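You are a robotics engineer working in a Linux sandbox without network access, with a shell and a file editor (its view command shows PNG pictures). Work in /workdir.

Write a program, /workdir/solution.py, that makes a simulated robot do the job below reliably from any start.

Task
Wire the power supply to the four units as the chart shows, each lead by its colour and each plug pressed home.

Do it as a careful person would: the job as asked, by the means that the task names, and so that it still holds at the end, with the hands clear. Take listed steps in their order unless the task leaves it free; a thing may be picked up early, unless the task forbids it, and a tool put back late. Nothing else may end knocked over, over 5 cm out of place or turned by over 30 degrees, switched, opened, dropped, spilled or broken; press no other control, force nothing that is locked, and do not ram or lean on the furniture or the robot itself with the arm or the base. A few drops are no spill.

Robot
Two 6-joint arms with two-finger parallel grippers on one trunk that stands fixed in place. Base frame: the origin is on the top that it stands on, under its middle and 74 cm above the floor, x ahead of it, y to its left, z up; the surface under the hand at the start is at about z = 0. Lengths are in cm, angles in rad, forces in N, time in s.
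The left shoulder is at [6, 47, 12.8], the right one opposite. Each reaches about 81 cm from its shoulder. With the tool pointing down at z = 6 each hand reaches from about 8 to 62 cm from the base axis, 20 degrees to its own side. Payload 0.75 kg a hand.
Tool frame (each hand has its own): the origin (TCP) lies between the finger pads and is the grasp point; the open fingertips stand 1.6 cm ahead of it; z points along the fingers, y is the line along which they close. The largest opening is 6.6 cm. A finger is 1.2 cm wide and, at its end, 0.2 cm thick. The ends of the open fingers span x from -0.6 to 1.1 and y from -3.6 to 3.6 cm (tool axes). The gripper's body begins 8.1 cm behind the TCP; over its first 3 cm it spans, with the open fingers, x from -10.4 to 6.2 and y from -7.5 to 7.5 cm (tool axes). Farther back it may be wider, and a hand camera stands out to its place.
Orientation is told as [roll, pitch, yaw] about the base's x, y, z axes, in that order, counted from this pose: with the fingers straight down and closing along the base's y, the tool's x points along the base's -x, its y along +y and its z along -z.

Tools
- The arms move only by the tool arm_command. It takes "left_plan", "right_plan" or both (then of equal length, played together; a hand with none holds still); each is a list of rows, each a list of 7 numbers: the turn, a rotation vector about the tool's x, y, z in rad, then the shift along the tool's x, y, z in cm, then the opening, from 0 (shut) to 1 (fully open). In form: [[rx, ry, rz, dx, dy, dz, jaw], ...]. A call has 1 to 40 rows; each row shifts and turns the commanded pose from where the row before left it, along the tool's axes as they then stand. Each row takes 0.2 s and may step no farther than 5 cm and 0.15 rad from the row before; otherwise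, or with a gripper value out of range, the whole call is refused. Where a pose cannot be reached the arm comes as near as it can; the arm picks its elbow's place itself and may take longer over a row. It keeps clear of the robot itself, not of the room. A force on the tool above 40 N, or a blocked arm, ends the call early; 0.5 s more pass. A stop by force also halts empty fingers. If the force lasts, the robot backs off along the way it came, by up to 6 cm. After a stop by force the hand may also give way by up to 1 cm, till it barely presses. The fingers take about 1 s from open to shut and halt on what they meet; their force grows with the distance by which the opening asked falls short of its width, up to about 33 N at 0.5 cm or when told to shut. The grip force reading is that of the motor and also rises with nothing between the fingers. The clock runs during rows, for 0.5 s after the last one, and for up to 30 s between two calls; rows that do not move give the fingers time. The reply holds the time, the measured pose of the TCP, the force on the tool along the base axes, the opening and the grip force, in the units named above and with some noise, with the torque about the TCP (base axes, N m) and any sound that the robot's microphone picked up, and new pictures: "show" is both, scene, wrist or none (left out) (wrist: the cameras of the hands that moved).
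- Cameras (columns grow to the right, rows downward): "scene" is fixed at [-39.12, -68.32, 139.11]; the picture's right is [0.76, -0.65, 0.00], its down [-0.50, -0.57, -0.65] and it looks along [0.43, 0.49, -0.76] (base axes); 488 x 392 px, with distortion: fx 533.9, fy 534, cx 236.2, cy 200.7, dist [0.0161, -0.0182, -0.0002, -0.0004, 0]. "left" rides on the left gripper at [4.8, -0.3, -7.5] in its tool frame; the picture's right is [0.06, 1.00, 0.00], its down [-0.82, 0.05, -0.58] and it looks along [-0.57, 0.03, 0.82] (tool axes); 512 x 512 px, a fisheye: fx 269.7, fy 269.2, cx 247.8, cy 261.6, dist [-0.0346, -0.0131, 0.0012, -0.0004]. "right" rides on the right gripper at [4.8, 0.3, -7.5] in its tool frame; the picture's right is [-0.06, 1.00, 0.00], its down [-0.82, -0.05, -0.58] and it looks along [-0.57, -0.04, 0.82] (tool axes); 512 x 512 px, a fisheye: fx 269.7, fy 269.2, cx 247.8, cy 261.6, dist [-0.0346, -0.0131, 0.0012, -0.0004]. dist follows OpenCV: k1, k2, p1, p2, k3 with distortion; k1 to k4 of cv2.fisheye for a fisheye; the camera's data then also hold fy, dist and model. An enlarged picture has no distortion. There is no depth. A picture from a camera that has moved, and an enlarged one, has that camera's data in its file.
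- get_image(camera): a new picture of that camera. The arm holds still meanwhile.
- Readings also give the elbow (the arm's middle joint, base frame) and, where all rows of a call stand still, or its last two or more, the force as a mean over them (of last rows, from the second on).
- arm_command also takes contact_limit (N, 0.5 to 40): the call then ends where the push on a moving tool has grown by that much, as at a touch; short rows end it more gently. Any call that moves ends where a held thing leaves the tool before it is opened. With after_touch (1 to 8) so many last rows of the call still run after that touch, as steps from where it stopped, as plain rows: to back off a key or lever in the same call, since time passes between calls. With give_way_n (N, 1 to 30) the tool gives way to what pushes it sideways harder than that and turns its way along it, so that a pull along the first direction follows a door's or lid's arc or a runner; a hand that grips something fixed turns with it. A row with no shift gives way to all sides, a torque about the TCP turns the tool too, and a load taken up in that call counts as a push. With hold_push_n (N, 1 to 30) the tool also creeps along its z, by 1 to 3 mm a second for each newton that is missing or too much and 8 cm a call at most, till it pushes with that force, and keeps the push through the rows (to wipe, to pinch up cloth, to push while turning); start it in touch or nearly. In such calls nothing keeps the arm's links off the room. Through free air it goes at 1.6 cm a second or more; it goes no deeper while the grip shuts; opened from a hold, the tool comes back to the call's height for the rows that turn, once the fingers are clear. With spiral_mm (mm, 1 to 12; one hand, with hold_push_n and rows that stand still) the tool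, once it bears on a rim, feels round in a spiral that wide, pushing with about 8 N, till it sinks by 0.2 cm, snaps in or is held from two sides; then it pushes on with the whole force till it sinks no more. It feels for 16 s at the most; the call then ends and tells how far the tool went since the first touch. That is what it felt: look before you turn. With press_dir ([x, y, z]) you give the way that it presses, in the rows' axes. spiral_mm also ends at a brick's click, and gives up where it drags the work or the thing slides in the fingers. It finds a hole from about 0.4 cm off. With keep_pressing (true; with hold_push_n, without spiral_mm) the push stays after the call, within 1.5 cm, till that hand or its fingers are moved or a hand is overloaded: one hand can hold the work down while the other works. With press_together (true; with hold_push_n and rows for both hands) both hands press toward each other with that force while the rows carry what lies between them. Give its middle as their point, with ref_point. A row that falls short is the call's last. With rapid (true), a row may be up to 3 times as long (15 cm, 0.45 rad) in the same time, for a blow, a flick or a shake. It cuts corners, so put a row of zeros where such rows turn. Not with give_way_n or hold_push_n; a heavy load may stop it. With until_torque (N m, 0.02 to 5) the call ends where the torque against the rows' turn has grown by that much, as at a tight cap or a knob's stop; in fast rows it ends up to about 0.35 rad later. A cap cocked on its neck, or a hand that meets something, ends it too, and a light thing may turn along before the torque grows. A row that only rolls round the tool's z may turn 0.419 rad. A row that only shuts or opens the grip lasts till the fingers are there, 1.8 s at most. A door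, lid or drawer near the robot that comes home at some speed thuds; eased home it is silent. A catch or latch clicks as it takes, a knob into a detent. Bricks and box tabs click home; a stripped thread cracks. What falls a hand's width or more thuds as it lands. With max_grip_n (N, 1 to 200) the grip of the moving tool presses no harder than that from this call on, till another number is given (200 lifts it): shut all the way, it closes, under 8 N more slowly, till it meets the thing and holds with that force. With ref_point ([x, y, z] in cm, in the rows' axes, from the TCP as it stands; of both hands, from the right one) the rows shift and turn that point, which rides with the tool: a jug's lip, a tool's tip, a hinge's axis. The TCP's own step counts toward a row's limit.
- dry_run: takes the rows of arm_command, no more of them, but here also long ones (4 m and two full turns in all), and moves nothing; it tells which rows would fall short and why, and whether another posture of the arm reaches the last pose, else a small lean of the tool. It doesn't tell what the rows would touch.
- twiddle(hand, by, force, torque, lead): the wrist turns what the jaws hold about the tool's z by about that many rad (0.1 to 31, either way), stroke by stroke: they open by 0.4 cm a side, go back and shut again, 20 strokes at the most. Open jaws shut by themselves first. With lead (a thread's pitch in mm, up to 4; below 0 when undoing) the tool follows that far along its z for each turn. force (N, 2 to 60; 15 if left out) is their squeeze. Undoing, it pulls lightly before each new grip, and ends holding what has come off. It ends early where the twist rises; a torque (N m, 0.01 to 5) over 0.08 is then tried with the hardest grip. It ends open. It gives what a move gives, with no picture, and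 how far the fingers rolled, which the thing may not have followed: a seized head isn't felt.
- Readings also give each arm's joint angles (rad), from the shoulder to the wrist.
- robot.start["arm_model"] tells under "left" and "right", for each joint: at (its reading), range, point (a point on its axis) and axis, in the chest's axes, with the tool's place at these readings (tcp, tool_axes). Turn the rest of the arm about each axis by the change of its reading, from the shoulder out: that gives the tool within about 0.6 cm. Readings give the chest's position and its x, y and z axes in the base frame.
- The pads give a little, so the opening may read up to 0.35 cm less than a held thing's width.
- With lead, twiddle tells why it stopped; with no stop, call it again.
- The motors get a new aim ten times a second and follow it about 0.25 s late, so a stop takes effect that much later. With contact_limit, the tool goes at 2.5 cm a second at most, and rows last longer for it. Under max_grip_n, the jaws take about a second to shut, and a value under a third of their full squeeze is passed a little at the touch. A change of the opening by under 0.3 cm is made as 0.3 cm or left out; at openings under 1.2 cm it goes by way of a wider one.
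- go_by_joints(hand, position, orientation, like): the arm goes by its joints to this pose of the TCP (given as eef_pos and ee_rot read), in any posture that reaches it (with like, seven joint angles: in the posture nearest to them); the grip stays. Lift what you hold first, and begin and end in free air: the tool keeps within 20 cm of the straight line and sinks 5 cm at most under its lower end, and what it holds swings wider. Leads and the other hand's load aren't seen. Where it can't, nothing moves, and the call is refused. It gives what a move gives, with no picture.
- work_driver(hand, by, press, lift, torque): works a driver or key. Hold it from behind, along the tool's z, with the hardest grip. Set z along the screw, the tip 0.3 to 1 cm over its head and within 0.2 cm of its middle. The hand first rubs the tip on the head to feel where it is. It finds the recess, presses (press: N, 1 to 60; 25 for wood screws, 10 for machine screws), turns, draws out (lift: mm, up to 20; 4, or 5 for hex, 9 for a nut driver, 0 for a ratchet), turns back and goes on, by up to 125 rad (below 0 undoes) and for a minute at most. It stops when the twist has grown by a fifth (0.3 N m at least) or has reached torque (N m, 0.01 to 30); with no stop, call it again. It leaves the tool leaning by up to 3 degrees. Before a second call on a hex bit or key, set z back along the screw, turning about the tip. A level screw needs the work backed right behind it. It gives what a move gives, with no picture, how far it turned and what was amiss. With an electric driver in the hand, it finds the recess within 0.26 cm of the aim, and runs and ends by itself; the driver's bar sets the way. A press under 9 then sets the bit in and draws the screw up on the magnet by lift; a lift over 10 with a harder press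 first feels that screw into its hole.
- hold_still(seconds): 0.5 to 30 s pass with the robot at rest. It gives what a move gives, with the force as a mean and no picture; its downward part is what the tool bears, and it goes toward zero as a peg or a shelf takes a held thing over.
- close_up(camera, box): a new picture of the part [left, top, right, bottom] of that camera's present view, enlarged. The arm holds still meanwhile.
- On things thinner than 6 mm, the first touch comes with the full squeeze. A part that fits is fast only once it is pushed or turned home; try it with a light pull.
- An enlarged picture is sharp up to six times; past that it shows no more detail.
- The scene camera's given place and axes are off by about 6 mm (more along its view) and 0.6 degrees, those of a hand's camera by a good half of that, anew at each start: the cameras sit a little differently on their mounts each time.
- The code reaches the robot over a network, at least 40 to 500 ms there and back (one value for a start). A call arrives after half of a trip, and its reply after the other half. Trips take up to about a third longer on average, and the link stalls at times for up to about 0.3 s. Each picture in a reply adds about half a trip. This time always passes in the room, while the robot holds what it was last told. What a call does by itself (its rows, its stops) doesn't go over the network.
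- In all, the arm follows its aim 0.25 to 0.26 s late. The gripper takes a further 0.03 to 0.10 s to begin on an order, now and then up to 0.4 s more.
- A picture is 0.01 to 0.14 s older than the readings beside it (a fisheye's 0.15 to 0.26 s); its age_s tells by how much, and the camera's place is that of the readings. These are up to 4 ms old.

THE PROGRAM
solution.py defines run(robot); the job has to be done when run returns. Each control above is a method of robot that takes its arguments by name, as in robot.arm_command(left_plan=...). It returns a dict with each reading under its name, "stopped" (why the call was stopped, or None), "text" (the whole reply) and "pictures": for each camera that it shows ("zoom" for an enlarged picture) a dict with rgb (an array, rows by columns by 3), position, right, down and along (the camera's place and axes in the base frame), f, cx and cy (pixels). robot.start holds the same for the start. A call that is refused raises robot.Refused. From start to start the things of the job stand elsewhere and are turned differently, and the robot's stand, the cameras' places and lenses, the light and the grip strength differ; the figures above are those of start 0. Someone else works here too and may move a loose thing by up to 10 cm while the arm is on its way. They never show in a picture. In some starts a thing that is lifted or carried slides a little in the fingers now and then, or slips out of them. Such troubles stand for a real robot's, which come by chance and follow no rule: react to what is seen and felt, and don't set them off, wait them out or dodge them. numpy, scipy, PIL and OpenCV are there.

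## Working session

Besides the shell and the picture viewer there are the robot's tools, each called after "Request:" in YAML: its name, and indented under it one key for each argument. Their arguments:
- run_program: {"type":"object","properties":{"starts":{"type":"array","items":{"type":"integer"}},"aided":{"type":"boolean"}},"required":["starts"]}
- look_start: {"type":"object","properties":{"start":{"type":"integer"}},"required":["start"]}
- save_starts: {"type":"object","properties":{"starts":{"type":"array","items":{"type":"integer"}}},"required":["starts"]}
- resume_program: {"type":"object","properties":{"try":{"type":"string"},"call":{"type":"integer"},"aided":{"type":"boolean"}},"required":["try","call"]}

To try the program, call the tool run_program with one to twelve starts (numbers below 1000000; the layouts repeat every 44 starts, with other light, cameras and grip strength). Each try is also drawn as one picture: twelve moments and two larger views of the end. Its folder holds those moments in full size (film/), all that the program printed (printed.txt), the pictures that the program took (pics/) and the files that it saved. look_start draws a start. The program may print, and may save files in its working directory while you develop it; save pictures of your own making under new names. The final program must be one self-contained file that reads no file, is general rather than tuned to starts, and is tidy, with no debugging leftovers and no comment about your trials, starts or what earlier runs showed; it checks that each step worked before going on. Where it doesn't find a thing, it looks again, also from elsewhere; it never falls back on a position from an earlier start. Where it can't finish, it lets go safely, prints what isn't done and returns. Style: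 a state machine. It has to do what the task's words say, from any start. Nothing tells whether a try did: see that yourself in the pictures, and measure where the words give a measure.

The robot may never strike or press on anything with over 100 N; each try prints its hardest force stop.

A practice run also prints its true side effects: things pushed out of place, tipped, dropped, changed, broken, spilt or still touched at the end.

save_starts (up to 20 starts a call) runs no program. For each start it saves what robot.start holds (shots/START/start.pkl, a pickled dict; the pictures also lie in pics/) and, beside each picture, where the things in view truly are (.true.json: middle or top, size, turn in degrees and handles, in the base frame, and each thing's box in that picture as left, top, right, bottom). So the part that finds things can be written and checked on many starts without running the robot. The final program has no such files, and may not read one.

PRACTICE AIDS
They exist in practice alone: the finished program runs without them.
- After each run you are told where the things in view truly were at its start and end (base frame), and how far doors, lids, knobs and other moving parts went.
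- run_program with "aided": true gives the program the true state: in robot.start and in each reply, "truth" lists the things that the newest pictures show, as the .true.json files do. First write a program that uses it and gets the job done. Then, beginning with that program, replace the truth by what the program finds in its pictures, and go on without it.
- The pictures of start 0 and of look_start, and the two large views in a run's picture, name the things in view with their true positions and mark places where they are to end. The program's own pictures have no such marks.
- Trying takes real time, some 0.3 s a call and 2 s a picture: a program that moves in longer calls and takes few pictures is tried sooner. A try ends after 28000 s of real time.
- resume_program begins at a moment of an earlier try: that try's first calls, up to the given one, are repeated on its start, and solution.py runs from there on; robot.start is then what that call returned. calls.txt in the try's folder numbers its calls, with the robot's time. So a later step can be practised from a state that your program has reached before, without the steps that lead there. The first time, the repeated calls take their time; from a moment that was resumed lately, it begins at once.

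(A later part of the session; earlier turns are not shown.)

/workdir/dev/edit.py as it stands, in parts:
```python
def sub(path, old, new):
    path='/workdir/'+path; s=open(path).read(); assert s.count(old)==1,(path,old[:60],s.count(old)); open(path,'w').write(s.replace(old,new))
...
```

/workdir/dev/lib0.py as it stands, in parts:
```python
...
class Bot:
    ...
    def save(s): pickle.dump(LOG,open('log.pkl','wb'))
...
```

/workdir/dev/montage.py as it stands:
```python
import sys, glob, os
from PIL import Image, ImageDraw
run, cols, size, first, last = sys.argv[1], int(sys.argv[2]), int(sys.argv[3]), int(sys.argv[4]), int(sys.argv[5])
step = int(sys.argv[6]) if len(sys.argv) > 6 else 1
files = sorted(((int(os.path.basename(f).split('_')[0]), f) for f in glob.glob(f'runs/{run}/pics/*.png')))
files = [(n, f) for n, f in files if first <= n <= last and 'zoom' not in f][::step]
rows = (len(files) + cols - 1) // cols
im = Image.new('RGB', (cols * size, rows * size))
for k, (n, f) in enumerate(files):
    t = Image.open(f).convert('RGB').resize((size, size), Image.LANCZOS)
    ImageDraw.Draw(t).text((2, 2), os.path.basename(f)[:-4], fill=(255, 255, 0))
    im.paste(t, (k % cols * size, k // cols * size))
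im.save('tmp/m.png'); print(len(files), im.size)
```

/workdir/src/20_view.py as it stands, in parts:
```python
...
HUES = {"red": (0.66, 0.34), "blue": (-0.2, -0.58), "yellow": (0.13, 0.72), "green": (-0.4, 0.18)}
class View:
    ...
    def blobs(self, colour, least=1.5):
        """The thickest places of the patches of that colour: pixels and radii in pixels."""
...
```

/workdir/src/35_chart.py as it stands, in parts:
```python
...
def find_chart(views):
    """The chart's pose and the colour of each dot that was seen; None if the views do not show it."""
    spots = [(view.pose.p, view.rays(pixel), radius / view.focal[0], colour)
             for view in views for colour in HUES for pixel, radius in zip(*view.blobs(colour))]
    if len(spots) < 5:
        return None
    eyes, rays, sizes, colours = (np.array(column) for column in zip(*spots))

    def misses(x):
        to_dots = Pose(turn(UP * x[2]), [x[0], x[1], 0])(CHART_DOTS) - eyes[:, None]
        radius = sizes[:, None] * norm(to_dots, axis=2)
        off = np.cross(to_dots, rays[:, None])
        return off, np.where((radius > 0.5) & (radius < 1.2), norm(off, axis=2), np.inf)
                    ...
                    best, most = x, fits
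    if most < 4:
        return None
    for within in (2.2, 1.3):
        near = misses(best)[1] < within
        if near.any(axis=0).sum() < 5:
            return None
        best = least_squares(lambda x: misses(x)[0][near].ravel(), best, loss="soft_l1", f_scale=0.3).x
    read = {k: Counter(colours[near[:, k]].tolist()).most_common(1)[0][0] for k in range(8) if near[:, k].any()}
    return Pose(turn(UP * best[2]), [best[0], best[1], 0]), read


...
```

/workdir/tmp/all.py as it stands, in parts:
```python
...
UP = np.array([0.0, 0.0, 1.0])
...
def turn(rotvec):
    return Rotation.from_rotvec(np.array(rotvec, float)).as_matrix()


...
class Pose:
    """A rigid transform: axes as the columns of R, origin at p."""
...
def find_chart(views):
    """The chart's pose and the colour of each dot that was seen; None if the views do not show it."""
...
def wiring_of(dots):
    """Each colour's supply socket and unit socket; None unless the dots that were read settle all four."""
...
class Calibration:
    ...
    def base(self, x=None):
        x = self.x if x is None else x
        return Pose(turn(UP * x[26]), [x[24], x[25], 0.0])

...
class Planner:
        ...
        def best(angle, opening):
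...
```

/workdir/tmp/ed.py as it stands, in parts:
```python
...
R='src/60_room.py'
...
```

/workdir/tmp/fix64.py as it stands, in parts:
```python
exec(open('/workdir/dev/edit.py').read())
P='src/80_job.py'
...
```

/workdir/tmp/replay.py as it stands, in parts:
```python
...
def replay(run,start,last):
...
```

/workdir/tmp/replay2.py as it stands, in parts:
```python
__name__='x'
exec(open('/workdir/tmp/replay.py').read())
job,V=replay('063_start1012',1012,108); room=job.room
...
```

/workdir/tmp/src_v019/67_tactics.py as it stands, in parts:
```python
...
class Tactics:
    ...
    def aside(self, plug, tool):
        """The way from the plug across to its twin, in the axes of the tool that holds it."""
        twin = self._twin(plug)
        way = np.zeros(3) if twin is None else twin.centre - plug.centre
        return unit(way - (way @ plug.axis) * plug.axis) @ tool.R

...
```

View /workdir/runs/065_start2040/pics/037_left.png

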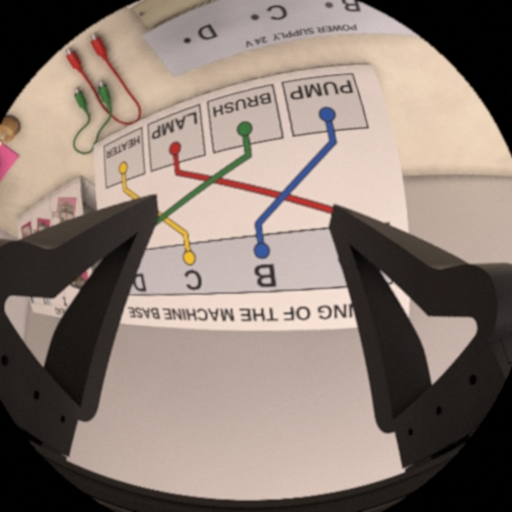

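View /workdir/tmp/m2052.png

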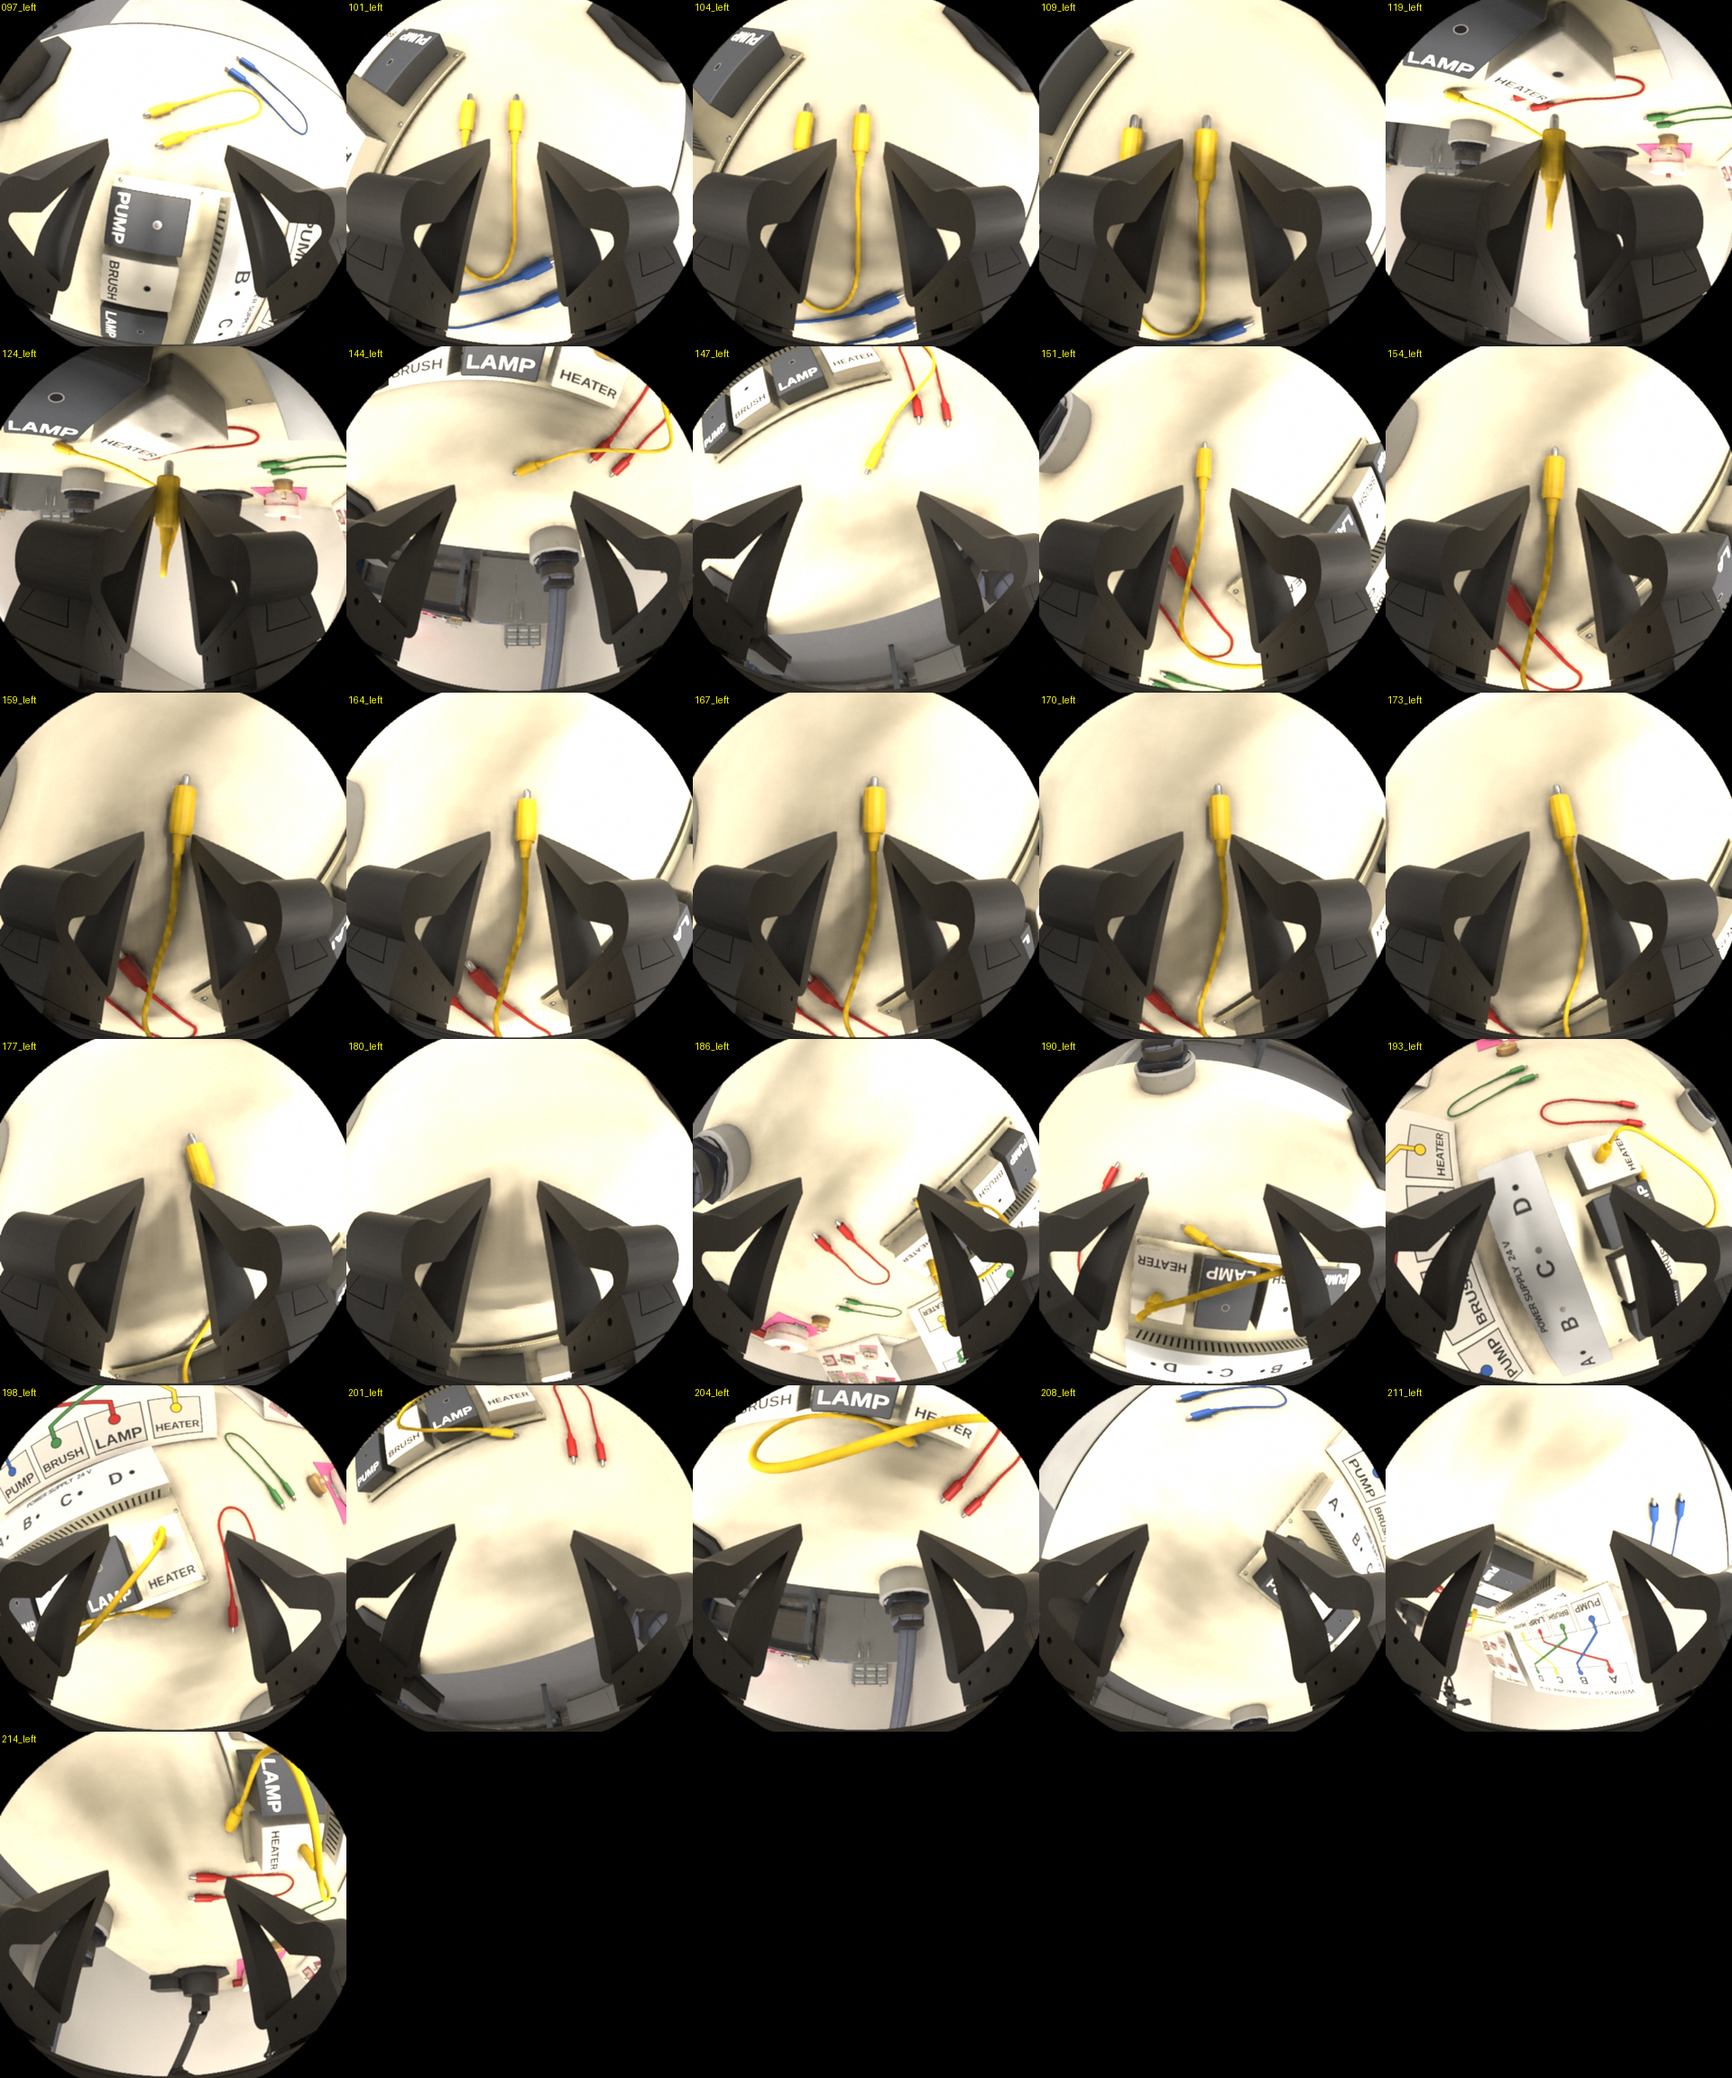

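Request:
save_starts:
  starts: [2040,2052]

```text
shots/2040: start.pkl, pics/000_scene.true.json, pics/000_right.true.json, pics/000_left.true.json
shots/2052: start.pkl, pics/000_scene.true.json, pics/000_right.true.json, pics/000_left.true.json
```

```bash
cd /workdir && cat > tmp/rp3.py <<'EOF'
__name__='x'
exec(open('/workdir/tmp/replay.py').read())
job,V=replay('065_start2040',2040,38)
print(job.calibration.base().p)
v=V[37]
for c in HUES: print(c,[(p.round(),round(r,1)) for p,r in zip(*v.blobs(c))])
ch=find_chart([v]); print(ch[0].p,ch[0].R[:,0],ch[1],wiring_of(ch[1]))
EOF
timeout 100 python tmp/rp3.py; grep -n "def blobs" -B2 -A16 src/20_view.py; sed -n 200,290p src/40_plug.py; python dev/montage.py 065_start2052 7 280 215 420 && cp tmp/m.png tmp/m2052.png; cat dev/load.py | head -60
```

```text
[37.98 11.05  0.  ]
red [(array([98., 45.]), np.float64(5.1)), (array([73., 59.]), np.float64(4.6)), (array([175., 148.]), np.float64(4.4)), (array([319., 206.]), np.float64(2.7)), (array([328., 209.]), np.float64(2.7)), (array([312., 204.]), np.float64(2.7)), (array([305., 202.]), np.float64(2.7)), (array([294., 199.]), np.float64(2.6)), (array([263., 191.]), np.float64(2.6)), (array([272., 193.]), np.float64(2.5)), (array([256., 189.]), np.float64(2.5)), (array([243., 186.]), np.float64(2.5)), (array([235., 184.]), np.float64(2.4)), (array([221., 181.]), np.float64(2.4)), (array([178., 172.]), np.float64(2.3)), (array([202., 177.]), np.float64(2.3)), (array([192., 175.]), np.float64(2.2))]
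blue [(array([261., 250.]), np.float64(6.4)), (array([327., 114.]), np.float64(6.0)), (array([332., 140.]), np.float64(2.9)), (array([330., 129.]), np.float64(2.7)), (array([258., 224.]), np.float64(2.5)), (array([320., 155.]), np.float64(2.5)), (array([307., 169.]), np.float64(2.5)), (array([296., 181.]), np.float64(2.5)), (array([314., 161.]), np.float64(2.4)), (array([302., 175.]), np.float64(2.4)), (array([291., 187.]), np.float64(2.4)), (array([270., 209.]), np.float64(2.4)), (array([276., 203.]), np.float64(2.3))]
yellow [(array([189., 257.]), np.float64(4.9)), (array([123., 167.]), np.float64(3.1)), (array([187., 244.]), np.float64(2.1)), (array([184., 233.]), np.float64(2.1))]
green [(array([244., 129.]), np.float64(5.7)), (array([103.,  91.]), np.float64(4.0)), (array([80., 99.]), np.float64(3.7)), (array([247., 154.]), np.float64(2.5)), (array([240., 160.]), np.float64(2.1)), (array([221., 173.]), np.float64(2.0))]
[61.73  4.09  0.  ] [-0.12 -0.99  0.  ] {2: 'blue', 3: 'yellow', 5: 'blue', 6: 'green', 7: 'red'} None
65-                       for other in HUES if other != colour], axis=0)
66-
67:    def blobs(self, colour, least=1.5):
68-        """The thickest places of the patches of that colour: pixels and radii in pixels."""
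69-        depth = cv2.GaussianBlur(self.colour_depth(colour), (0, 0), 0.7)
70-        rows, cols = np.nonzero((depth >= least) & (depth >= ndimage.maximum_filter(depth, 5)) & (self.free > 0))
71-        found = np.zeros((0, 3))
72-        for spot in sorted(zip(cols, rows, depth[rows, cols] + 0.5), key=lambda spot: -spot[2]):
73-            if np.all(norm(found[:, :2] - spot[:2], axis=1) > 2.5 * found[:, 2]):
74-                found = np.vstack([found, spot])
75-        return found[:, :2], found[:, 2]
76-
77-    def _bend(self, r):
78-        """Radius in the picture, in focal lengths, of a ray's angle (fisheye) or tangent (otherwise)."""
79-        k, r2 = self.dist, r * r
80-        if self.fisheye:
81-            return r * (1 + r2 * (k[0] + r2 * (k[1] + r2 * (k[2] + r2 * k[3]))))
82-        r2 = np.minimum(r2, 1.0)
83-        return r * (1 + r2 * (k[0] + r2 * k[1]))
    def held(self, guess, tool):
        """The plug between the fingers of the tool, where it may have slid or swung; None if it does not show."""
        seen = self.fit(Guesses([guess], 0.5, 0.1))
        if seen.score < 0.78:
            slid = [Plug(guess.at(slide), turn(swing * tool.R[:, 1]) @ guess.axis)
                    for slide in (-0.8, 0.0, 0.8) for swing in (-0.6, -0.3, 0.0, 0.3, 0.6)]
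            seen = self.fit(Guesses(slid, 0.4, 0.3))
        off_pads = norm(seen.at(np.linspace(RELIEF_END, BODY_FRONT, 12)) - tool(1.1 * UP), axis=1).min()
        return self.sharpen(seen) if seen.score > 0.78 and off_pads < 1.2 else None

    def rated(self, plug):
        """The plug, scored 1 where its silhouette and the patches agree in full and 0 or less where they do not."""
        u, v = across(plug.axis)
        angles = np.linspace(0, 2 * np.pi, 16, endpoint=False)[:, None]
        circle = np.cos(angles) * u + np.sin(angles) * v
        grid = np.stack(np.meshgrid(*[np.linspace(-3.2, 3.2, 65)] * 2), axis=-1)
        errors, weights = [], []
        for view in self.views:
            sight = plug.centre - view.pose.p
            plane = np.array(across(unit(sight)))
            shape = np.zeros(grid.shape[:2], np.uint8)
            for part in (BODY, RELIEF, CORD):
                rays = np.concatenate([plug.at(along) + radius * circle for along, radius in part]) - view.pose.p
                flat = (rays @ plane.T) * (sight @ sight / np.maximum(rays @ sight, 1e-3))[:, None]
                corners = np.round(np.clip(flat + 3.2, -50, 50) * 160).astype(np.int32)
                cv2.fillConvexPoly(shape, cv2.convexHull(corners), 1, shift=4)
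                if part is RELIEF:
                    solid = shape.copy()
            near = cv2.dilate(solid, cv2.getStructuringElement(cv2.MORPH_ELLIPSE, (11, 11))) > 0
            points = plug.centre + grid[near] @ plane
            seen = self._seen(view, points)
            depth = (view.sample(view.colour_depth(self.colour), view.pixels(points), -9) + 0.4) \
                * norm(sight) / view.focal[0]
            inside = shape[near] > 0
            wrong = np.clip(np.where(inside, -depth - 0.04, depth) / 0.06, 0, 1) * np.where(inside, 1, 1.5)
            errors.append(wrong[seen].sum() / solid.sum())
            weights.append(np.sum(seen & inside) / solid.sum())
        return Plug(plug.centre, plug.axis, 1 - (sum(errors) + 0.03) / (sum(weights) + 0.03))

    def _pair(self, plug):
        """Two plugs that lie against each other, if that explains the patch that this one fits but poorly."""
        side = unit(np.cross(plug.axis, UP))
        beside = [Plug(plug.at(ahead) + aside * side, level(heading))
                  for ahead in (-1, 1) for aside in (-1.5, 1.5) for heading in np.arange(8) * np.pi / 4]
        first, second = self.without(plug).fit(Guesses(beside, 1.5, 1.5)), plug
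        for _ in range(2):
            guesses = [second] + [Plug(second.centre, level(heading)) for heading in np.arange(8) * np.pi / 4]
            first, second = self.without(first).fit(Guesses(guesses, 1.0, 1.0)), first
        spines = [plug.at(np.linspace(-1.0, 1.0, 5)) for plug in (first, second)]
        distinct = cdist(*spines).min() > 0.9 and any(
            self.without(second)._seen(view, spines[0]).mean() > 0.7 for view in self.views)
        return [first, second] if distinct and min(first.score, second.score) > max(0.75, plug.score) else []

    def search(self, possible):
        """All plugs that the views agree on at places that are possible, the surest first."""
        heights = np.arange(0.65, 9.5, 0.35)
        starts = []
        for view in self.views:
            for pixel, size in zip(*view.blobs(self.colour)):
                points = np.array([view.on_plane(pixel, height) for height in heights])
                thickness = (size + 0.4) * norm(points - view.pose.p, axis=1) / view.focal[0]
                agreement = -4 * np.abs(thickness - BODY_RADIUS) - 0.02 * heights
                for other in self.views:
                    depth = other.sample(other.colour_depth(self.colour), other.pixels(points), -9)
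                    agreement += self._seen(other, points) * np.clip(
                        depth * norm(points - other.pose.p, axis=1) / other.focal[0], -0.6, 0.6)
                k = np.argmax(agreement)
                if 0.38 < thickness[k] < 1.1 and possible(points[k]):
                    starts.append((agreement[k], points[k]))
        headings = np.arange(8) * np.pi / 4
        axes = [-UP] + [[np.cos(heading), np.sin(heading), -dip] for heading in headings for dip in (0, 1)]
        tried, plugs = [], []
        for _, start in sorted(starts, key=lambda pair: -pair[0]):
            if len(tried) < 8 and all(norm(start - point) > 1.1 for point in tried + [p.centre for p in plugs]):
                tried.append(start)
                plugs.append(self.fit(Guesses([Plug(start, axis) for axis in axes], 2.0, 3.0)))
        plugs = [plug for plug in plugs if possible(plug.centre)]
        best, found = max(plugs, key=lambda plug: plug.score, default=None), []
        if best is not None and 0.3 < best.score < 0.85 and best.centre[2] < 2.5:
            plugs += self._pair(best)
        for plug in sorted(plugs, key=lambda plug: -plug.score):
            if plug.score > 0.6 and all(norm(plug.centre - other.centre) > 1.15 for other in found):
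                found.append(plug)
        return found
50 (1960, 2240)
import glob,pickle,sys,json,time
sys.path.insert(0,'/workdir')
exec(compile(''.join(open(f).read() for f in sorted(glob.glob('/workdir/src/*.py'))),'/workdir/tmp/all.py','exec'))
open('/workdir/tmp/all.py','w').write(''.join(open(f).read() for f in sorted(glob.glob('/workdir/src/*.py'))))
from mont import mont
np.set_printoptions(precision=2,suppress=True,linewidth=170)
def read_pose(r,h): return Pose(Rotation.from_euler('xyz',r[h+'_ee_rot']).as_matrix()@FINGERS_DOWN,r[h+'_eef_pos'])
def truth(rep,name): return [t for t in rep.get('truth',[]) if t['name']==name]
def base_pose(t): return Pose(turn(UP*rad(t['yaw'])),[*t['centre'][:2],0])
def load_run(f):
    d=pickle.load(open(f'/workdir/runs/{f}/log.pkl','rb'))
    def unpack(r):
        r=dict(r); r['pictures']={c:dict(p,rgb=cv2.imdecode(p['rgb'],1) if p['rgb'].ndim<3 else p['rgb']) for c,p in r.get('pictures',{}).items()}; return r
    if isinstance(d,tuple): return unpack(d[0]),[(n,kw,unpack(r)) for n,kw,r in d[1]]
    return unpack(d[0][1]),[(t,{},unpack(r)) for t,r in d[1:]]
class Fake:
    def __init__(s,start): s.start=start
def draw_plug(view,plug,im=None,colour=None):
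    im=view.rgb[...,::-1].copy() if im is None else im
    if colour: im[np.abs(view.colour_depth(colour))<.5]=(255,0,255)
    pts,_,tr=plug_outline(plug.centre[None],plug.axis[None],view.pose.p)
    for p,t,s in zip(view.pixels(pts[0]),tr[0],view.shows(pts[0])): cv2.circle(im,tuple(np.round(p*16).astype(int).tolist()),20,(0,255,0) if t and s else (0,0,255),-1,cv2.LINE_AA,4)
    for a in (PIN_TIP,RELIEF_END): cv2.circle(im,tuple(np.round(view.pixels(plug.at(a))*16).astype(int).tolist()),30,(255,255,0),-1,cv2.LINE_AA,4)
    return im
def replay_views(f,cell,side='left',learn=True):
    """views of a logged run: list of (index, view, truth, tool)"""
    first,log=load_run(f); out=[]; a=cell.arms[side]; last=None
    for i,(n,kw,r) in enumerate(log):
        if side+'_eef_pos' in r: cell.reply=r
        for c,p in r['pictures'].items():
            if c==side:
                v=cell._hand_view(a,p); v.marks=cell._sight_base(a,v); last=v
            elif c=='zoom' and kw.get('camera')==side:
                v=View(p,cell.calibration.mount(side),a.opening(),last.light); v.pose=last.pose; v.marks=last.marks
            else: continue
            out.append((i+1,v,r.get('truth',[]),a.tool()))
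    return out
_RUNS={}
def at_calls(run,idx):
    """cell as calibrated before these calls, and their views"""
    if run not in _RUNS: _RUNS[run]=(pickle.load(open(f'/workdir/runs/{run}/log.pkl','rb')),pickle.load(open(f'/workdir/runs/{run}/snaps.pkl','rb')))
    (first,log),snaps=_RUNS[run]
    un=lambda r:dict(r,pictures={c:dict(p,rgb=cv2.imdecode(p['rgb'],1)) for c,p in r['pictures'].items()})
    cell=Cell(Fake(un(first))); s=([s for s in snaps if s['calls']<=idx[0]] or snaps[:1])[-1]
    cell.calibration.x,cell.calibration.cov=s['x'].copy(),s['cov'].copy(); cell.room.chart=Pose(*s['chart']); cell.room.seated.update(s['seated'])
    for c,v in s['loose'].items(): cell.room.loose[c]=[Plug(*p) for p in v]
    views=[]
    for i in idx:
        r=un(log[i-1][2]); cell.reply=next(x[2] for x in log[i-1::-1] if 'left_eef_pos' in x[2])
        (c,p),=r['pictures'].items(); a=cell.arms[c]; v=cell._hand_view(a,p); v.marks=cell._sight_base(a,v); views.append(v)
    return cell,views,r.get('truth',[])
def finds(run):
    """(colour, [look call indices]) of each look_round in find_plugs"""
    import re; out=[]; state=None; cur=[]
    for l in open(f'/workdir/runs/{run}/say.txt'):
        m=re.match(r'\[(\d+)\] (.*)',l)
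        if not m: continue
        if m[2].startswith('== '): state=m[2].split()[1:3]; cur=[]
        elif m[2].startswith('look') and state[0]=='find_plugs': cur.append(int(m[1]))
        elif m[2].startswith('  note') and cur: out.append((state[1],cur)); cur=[]
```

View /workdir/tmp/m2052.png

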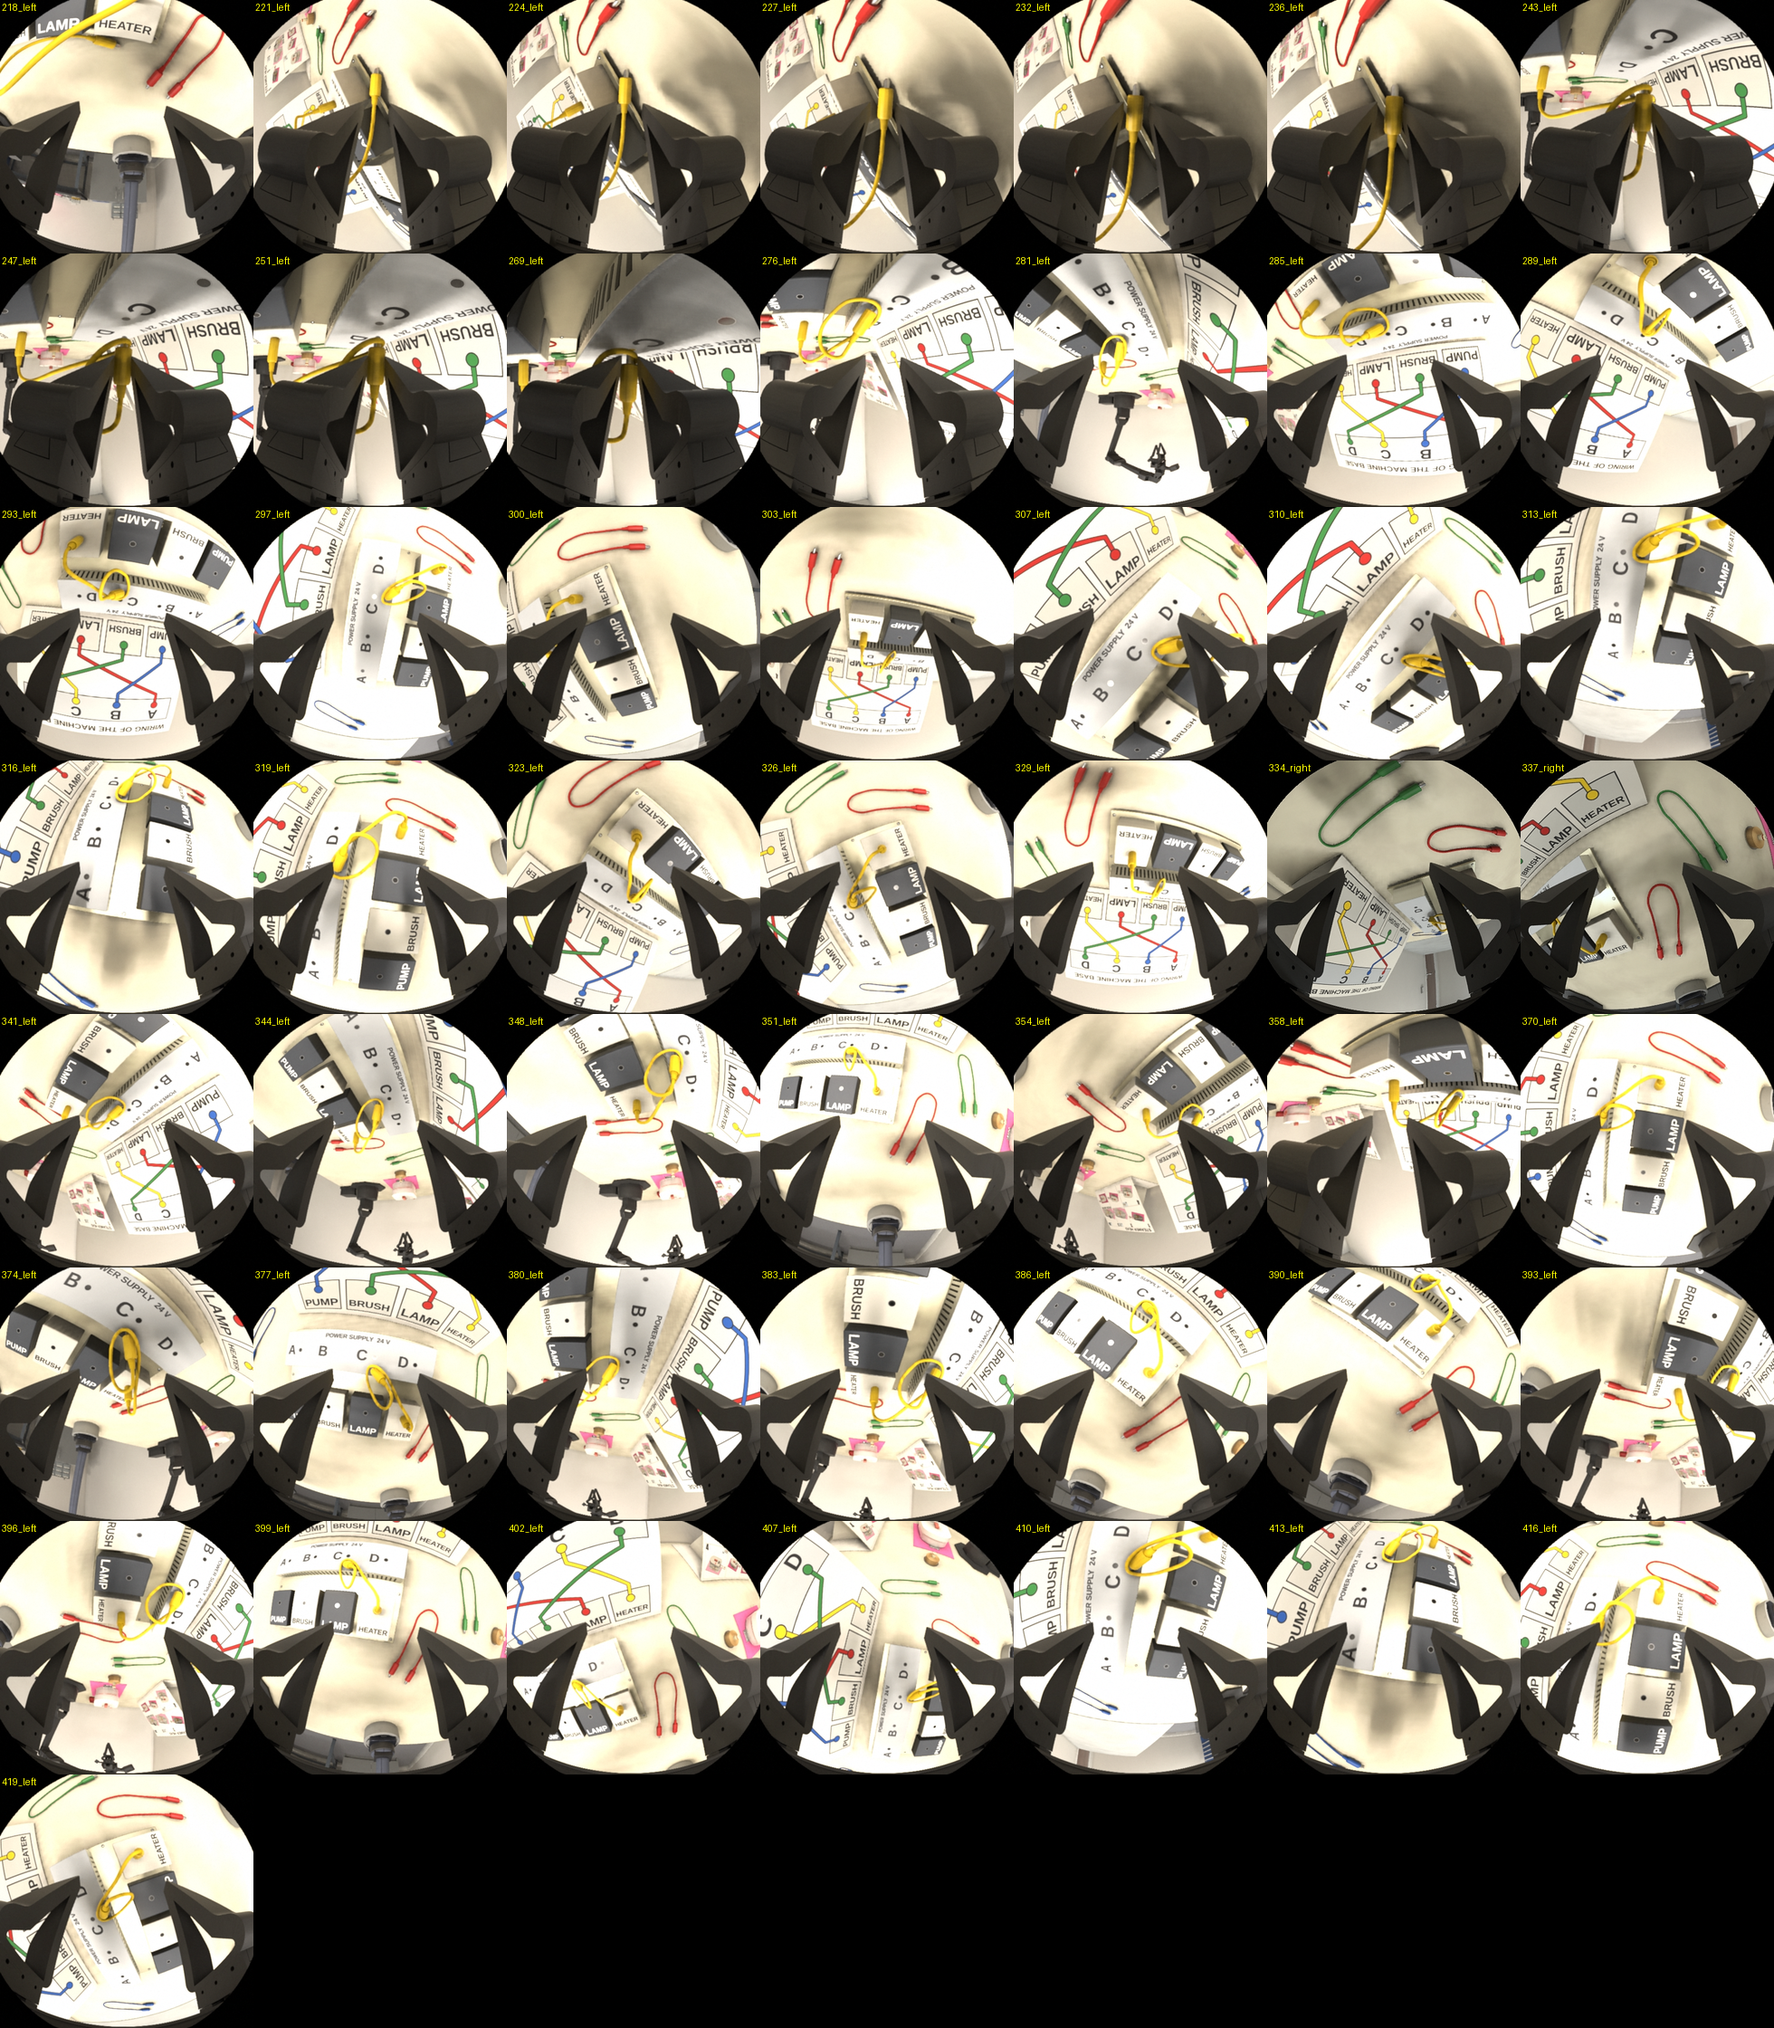

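```bash
cd /workdir && cat > tmp/fix65.py <<'EOF'
exec(open('/workdir/dev/edit.py').read())
sub('src/35_chart.py','''    read = {k: Counter(colours[near[:, k]].tolist()).most_common(1)[0][0] for k in range(8) if near[:, k].any()}
    return Pose(turn(UP * best[2]), [best[0], best[1], 0]), read
''','''    read = {k: Counter(colours[near[:, k]].tolist()).most_common(1)[0][0] for k in range(8) if near[:, k].any()}
    return (Pose(turn(UP * best[2]), [best[0], best[1], 0]), read) if {0, 3} <= {k % 4 for k in read} else None
''')
sub('src/35_chart.py','''    """The chart's pose and the colour of each dot that was seen; None if the views do not show it."""
''','''    """The chart's pose and the colour of each dot that was seen; None if the views do not show it.

    Both outer columns have to show, as the evenly spaced dots would otherwise fit just as well a column aside."""
''')
EOF
cat > tmp/rp3.py <<'EOF'
__name__='x'
exec(open('/workdir/tmp/replay.py').read())
job,V=replay('065_start2040',2040,38)
ch=find_chart([V[34],V[37]]); print(ch and (ch[0].p,ch[0].R[:,0],ch[1],wiring_of(ch[1])))
EOF
python tmp/rp3.py; python tmp/fix65.py; python tmp/rp3.py; sed -n 240,277p runs/065_start2052/calls.txt | tr '\n' ';'; python - <<'EOF'
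from PIL import Image
import glob,os
fs=[f for f in sorted(glob.glob('/workdir/runs/065_start2052/pics/2[4-7]?_*.png'))]
print([os.path.basename(f) for f in fs])
fs=fs[-7:]
im=Image.new('RGB',(4*420,840))
for k,f in enumerate(fs): im.paste(Image.open(f).resize((420,420)),(k%4*420,k//4*420))
im.save('/workdir/tmp/m.png')
EOF
sed -n 468,556p src/80_job.py; grep -n "def comes_free" -A14 src/70_arm.py; grep -n "def let_go" -A22 src/70_arm.py;  grep -n "def holds" -A6 src/70_arm.py
```

```text
(array([61.73,  4.03,  0.  ]), array([-0.12, -0.99,  0.  ]), {1: 'red', 2: 'blue', 3: 'yellow', 5: 'blue', 6: 'green', 7: 'red'}, {'red': [1, 7], 'blue': [2, 5], 'yellow': [3, 4], 'green': [0, 6]})
None
240 378.9 s arm_command;241 380.1 s hold_still;242 380.2 s get_image;243 380.6 s close_up;244 385.7 s arm_command;245 386.9 s hold_still;246 387.1 s get_image;247 387.5 s close_up;248 391.7 s arm_command;249 392.9 s hold_still;250 393.1 s get_image;251 393.5 s close_up;252 395.8 s arm_command;253 397.0 s hold_still;254 397.2 s get_image;255 401.2 s arm_command;256 402.4 s hold_still;257 402.5 s get_image;258 407.9 s arm_command;259 409.1 s hold_still;260 409.3 s get_image;261 412.6 s arm_command;262 413.8 s hold_still;263 414.0 s get_image;264 421.6 s arm_command;265 422.8 s hold_still;266 423.0 s get_image;267 424.9 s arm_command;268 426.2 s hold_still;269 426.4 s get_image;270 430.2 s arm_command;271 431.4 s hold_still;272 431.6 s get_image;273 434.1 s arm_command;274 435.3 s hold_still;275 435.5 s get_image;276 440.9 s arm_command;277 442.1 s hold_still;['243_left.png', '244_zoom.png', '247_left.png', '248_zoom.png', '251_left.png', '252_zoom.png', '269_left.png', '270_zoom.png', '276_left.png', '277_zoom.png']
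        helper, hold = self.arm.other, self.hold_on_base
        if helper.holds():
            back = helper.aim.offset_to(hold)
            with suppress(Setback):
                helper.nudge(back[:3], back[3:], stride=0.4)
        if helper.tool().p[2] < hold.p[2] + 4:
            helper.relax()
            helper.grip(UNIT_OPENING)
            helper.nudge(APPROACH * UP, stride=2.0)
        self.hold_on_base = None
        if self.arm.held is not None:
            return State.RAISE_BASE
        self._park(helper)
        return State.FIND_PLUGS

    def _check_hold(self):
        if not self.arm.holds_plug():
            raise Setback(f"the {self.colour} plug has slipped in the fingers")

    def _sight_held(self, view):
        """Finds how the plug sits in the fingers; returns how far the pin is from where it was thought to be."""
        arm = self.arm
        to_view = arm.reckoning(view).inverse() @ arm.tool()
        guess = arm.held.moved(to_view)
        twin = next((self.room.home(number) for number, own in self.room.seated.items()
                     if own == self.colour and number != self.number), None)
        seen = self._finder([self.cell.close_up(arm, view, guess.at(0.2), 2.8)]).without(twin).held(guess, to_view)
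        if seen is None:
            return np.inf
        arm.held = seen.moved(to_view.inverse())
        return norm(seen.tip - guess.tip)

    def _anchor(self):
        """Where the held plug's cord ends, if that is known."""
        return next((twin.at(RELIEF_END) for twin in self.room.plugs(self.colour)), None)

    def relay(self):
        """Lays the held plug down on the planned spot."""
        arm, spot, overhang = self.arm, self.plan.spot, self.plan.overhang
        turned = turn(UP * heading_of(spot.axis)) @ lying_grasp(grasp_angle(arm.held))[0].R
        pose = seating_pose(arm.held, spot, turned)
        arm.travel(pose.shifted((3.0 + overhang) * UP + 0.5 * overhang * spot.axis), anchor=self._anchor(), stride=2.5)
        for gap in (1.0, 0.15):
            arm.steer(pose.shifted(gap * UP), 0.9)
        if self.plan.socket is not None:
            return State.PIVOT
        self.room.loose[self.colour].append(spot)
        self.room.tried_spots += [spot.centre] if self.hold_on_base is None else []
        arm.let_go()
        return State.CHOOSE_LEAD if self.hold_on_base is None else State.LOWER_BASE

    def pivot(self):
        """Leans the hand back while the table holds up the plug's tail, which turns the plug between the pads."""
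        arm, tool = self.arm, self.arm.tool()
        arm.bear_down(tool, TOUCH_FORCE, tool.p[2] - 1.0)
        arm.swing((angle_between(tool.R[:, 2], -cord_side(tool.R)) - LOWEST_ANGLE) * tool.R[:, 1], arm.held.centre)
        arm.held = Plug(arm.held.centre, lying_grasp(PIVOT_ANGLE)[1].axis)
        arm.relax()
        arm.nudge(4.0 * UP, stride=2.0)
        self._check_hold()
        self._sight_held(self.cell.picture(arm))
        return State.CARRY

    def carry(self):
        """Takes the plug over its socket. A first plug goes high, and its twin is let down on a chosen spot."""
        arm = self.arm
        for _, self.seat, descent, twin in self.tactics.deliveries(arm.side, arm.tool(), arm.held, self.number)[:12:2]:
            hover = self.seat.shifted(HOVER * UP)
            if descent is not None:
                self.room.loose[self.colour] = []
            way = arm.way_to(hover, anchor=self._anchor()) if descent is None \
                else arm.way_to(descent[0], heights=(HANG_HEIGHT, HANG_HEIGHT + 7))
            if way is not None:
                break
        else:
            raise Setback(f"the {self.colour} plug cannot be seated as it is held")
        if descent is None:
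            arm.travel(hover, stride=2.5, way=way)
        else:
            self.hints[self.colour].insert(0, twin.centre)
            arm.travel(descent[0], stride=3.0, rest=5, way=way)
            self._check_hold()
            self.room.loose[self.colour] = [twin]
            arm.glide(descent[1:2], stride=1.0)
            arm.glide(descent[2:] + [hover], stride=1.8)
        self._check_hold()
        self.cell.heard.pop("snap", 0)
        self.cord_in_way = False
        return State.INSERT
114:    def comes_free(self):
115-        """Lifts the held plug a little; returns whether a light pull straight up did it."""
116-        self.relax()
117-        return self.feel(self.kinematics.give(self.joints(), 25.0 * UP)[:3]) and self.feel(2.0 * UP)
118-
119-    def slip_out(self, caught=False):
120-        """Lifts the empty hand out from among the cords; where it catches in one, it moves aside first."""
121-        blocked = []
122-        for attempt in range(caught, 8):
123-            if attempt:
124-                self.cell.strained = True
125-                moment = np.array(self.cell.reply[self.side + "_moment"])
126-                for step in self.planner.sidesteps(self.tool(), self.opening(), moment, blocked)[:1]:
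127-                    blocked += [] if self.feel(step) else [step]
128-            rise = self.planner.way_up(self.tool(), self.opening(), 6.0 if attempt else 0.0)
170:    def let_go(self):
171-        self.held = None
172-        with suppress(Setback):
173-            self.relax()
174-        self.grip(PINCH_OPENING)
175-        try:
176-            self.nudge(self.planner.retreat(self.tool()), stride=2.0)
177-        except Setback:
178-            self.relax()
179-        self.slip_out()
180-
181-    def holds(self, thinnest=0.1, thickest=FULL_OPENING):
182-        return self.jaw == 0 and thinnest < self.opening() < thickest
183-
184-    def holds_plug(self):
185-        return self.holds(0.95, 1.35)
186-
187-    def reckoning(self, view):
188-        """Takes places as the view shows them to where the arm's own readings put them."""
189-        return self.tool() @ self.cell.calibration.mount(self.side) @ view.pose.inverse()
190-
191-    def relax(self):
192-        """Takes the commanded pose back to where the tool is, so that it no longer presses."""
181:    def holds(self, thinnest=0.1, thickest=FULL_OPENING):
182-        return self.jaw == 0 and thinnest < self.opening() < thickest
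183-
184:    def holds_plug(self):
185-        return self.holds(0.95, 1.35)
186-
187-    def reckoning(self, view):
188-        """Takes places as the view shows them to where the arm's own readings put them."""
189-        return self.tool() @ self.cell.calibration.mount(self.side) @ view.pose.inverse()
190-
```

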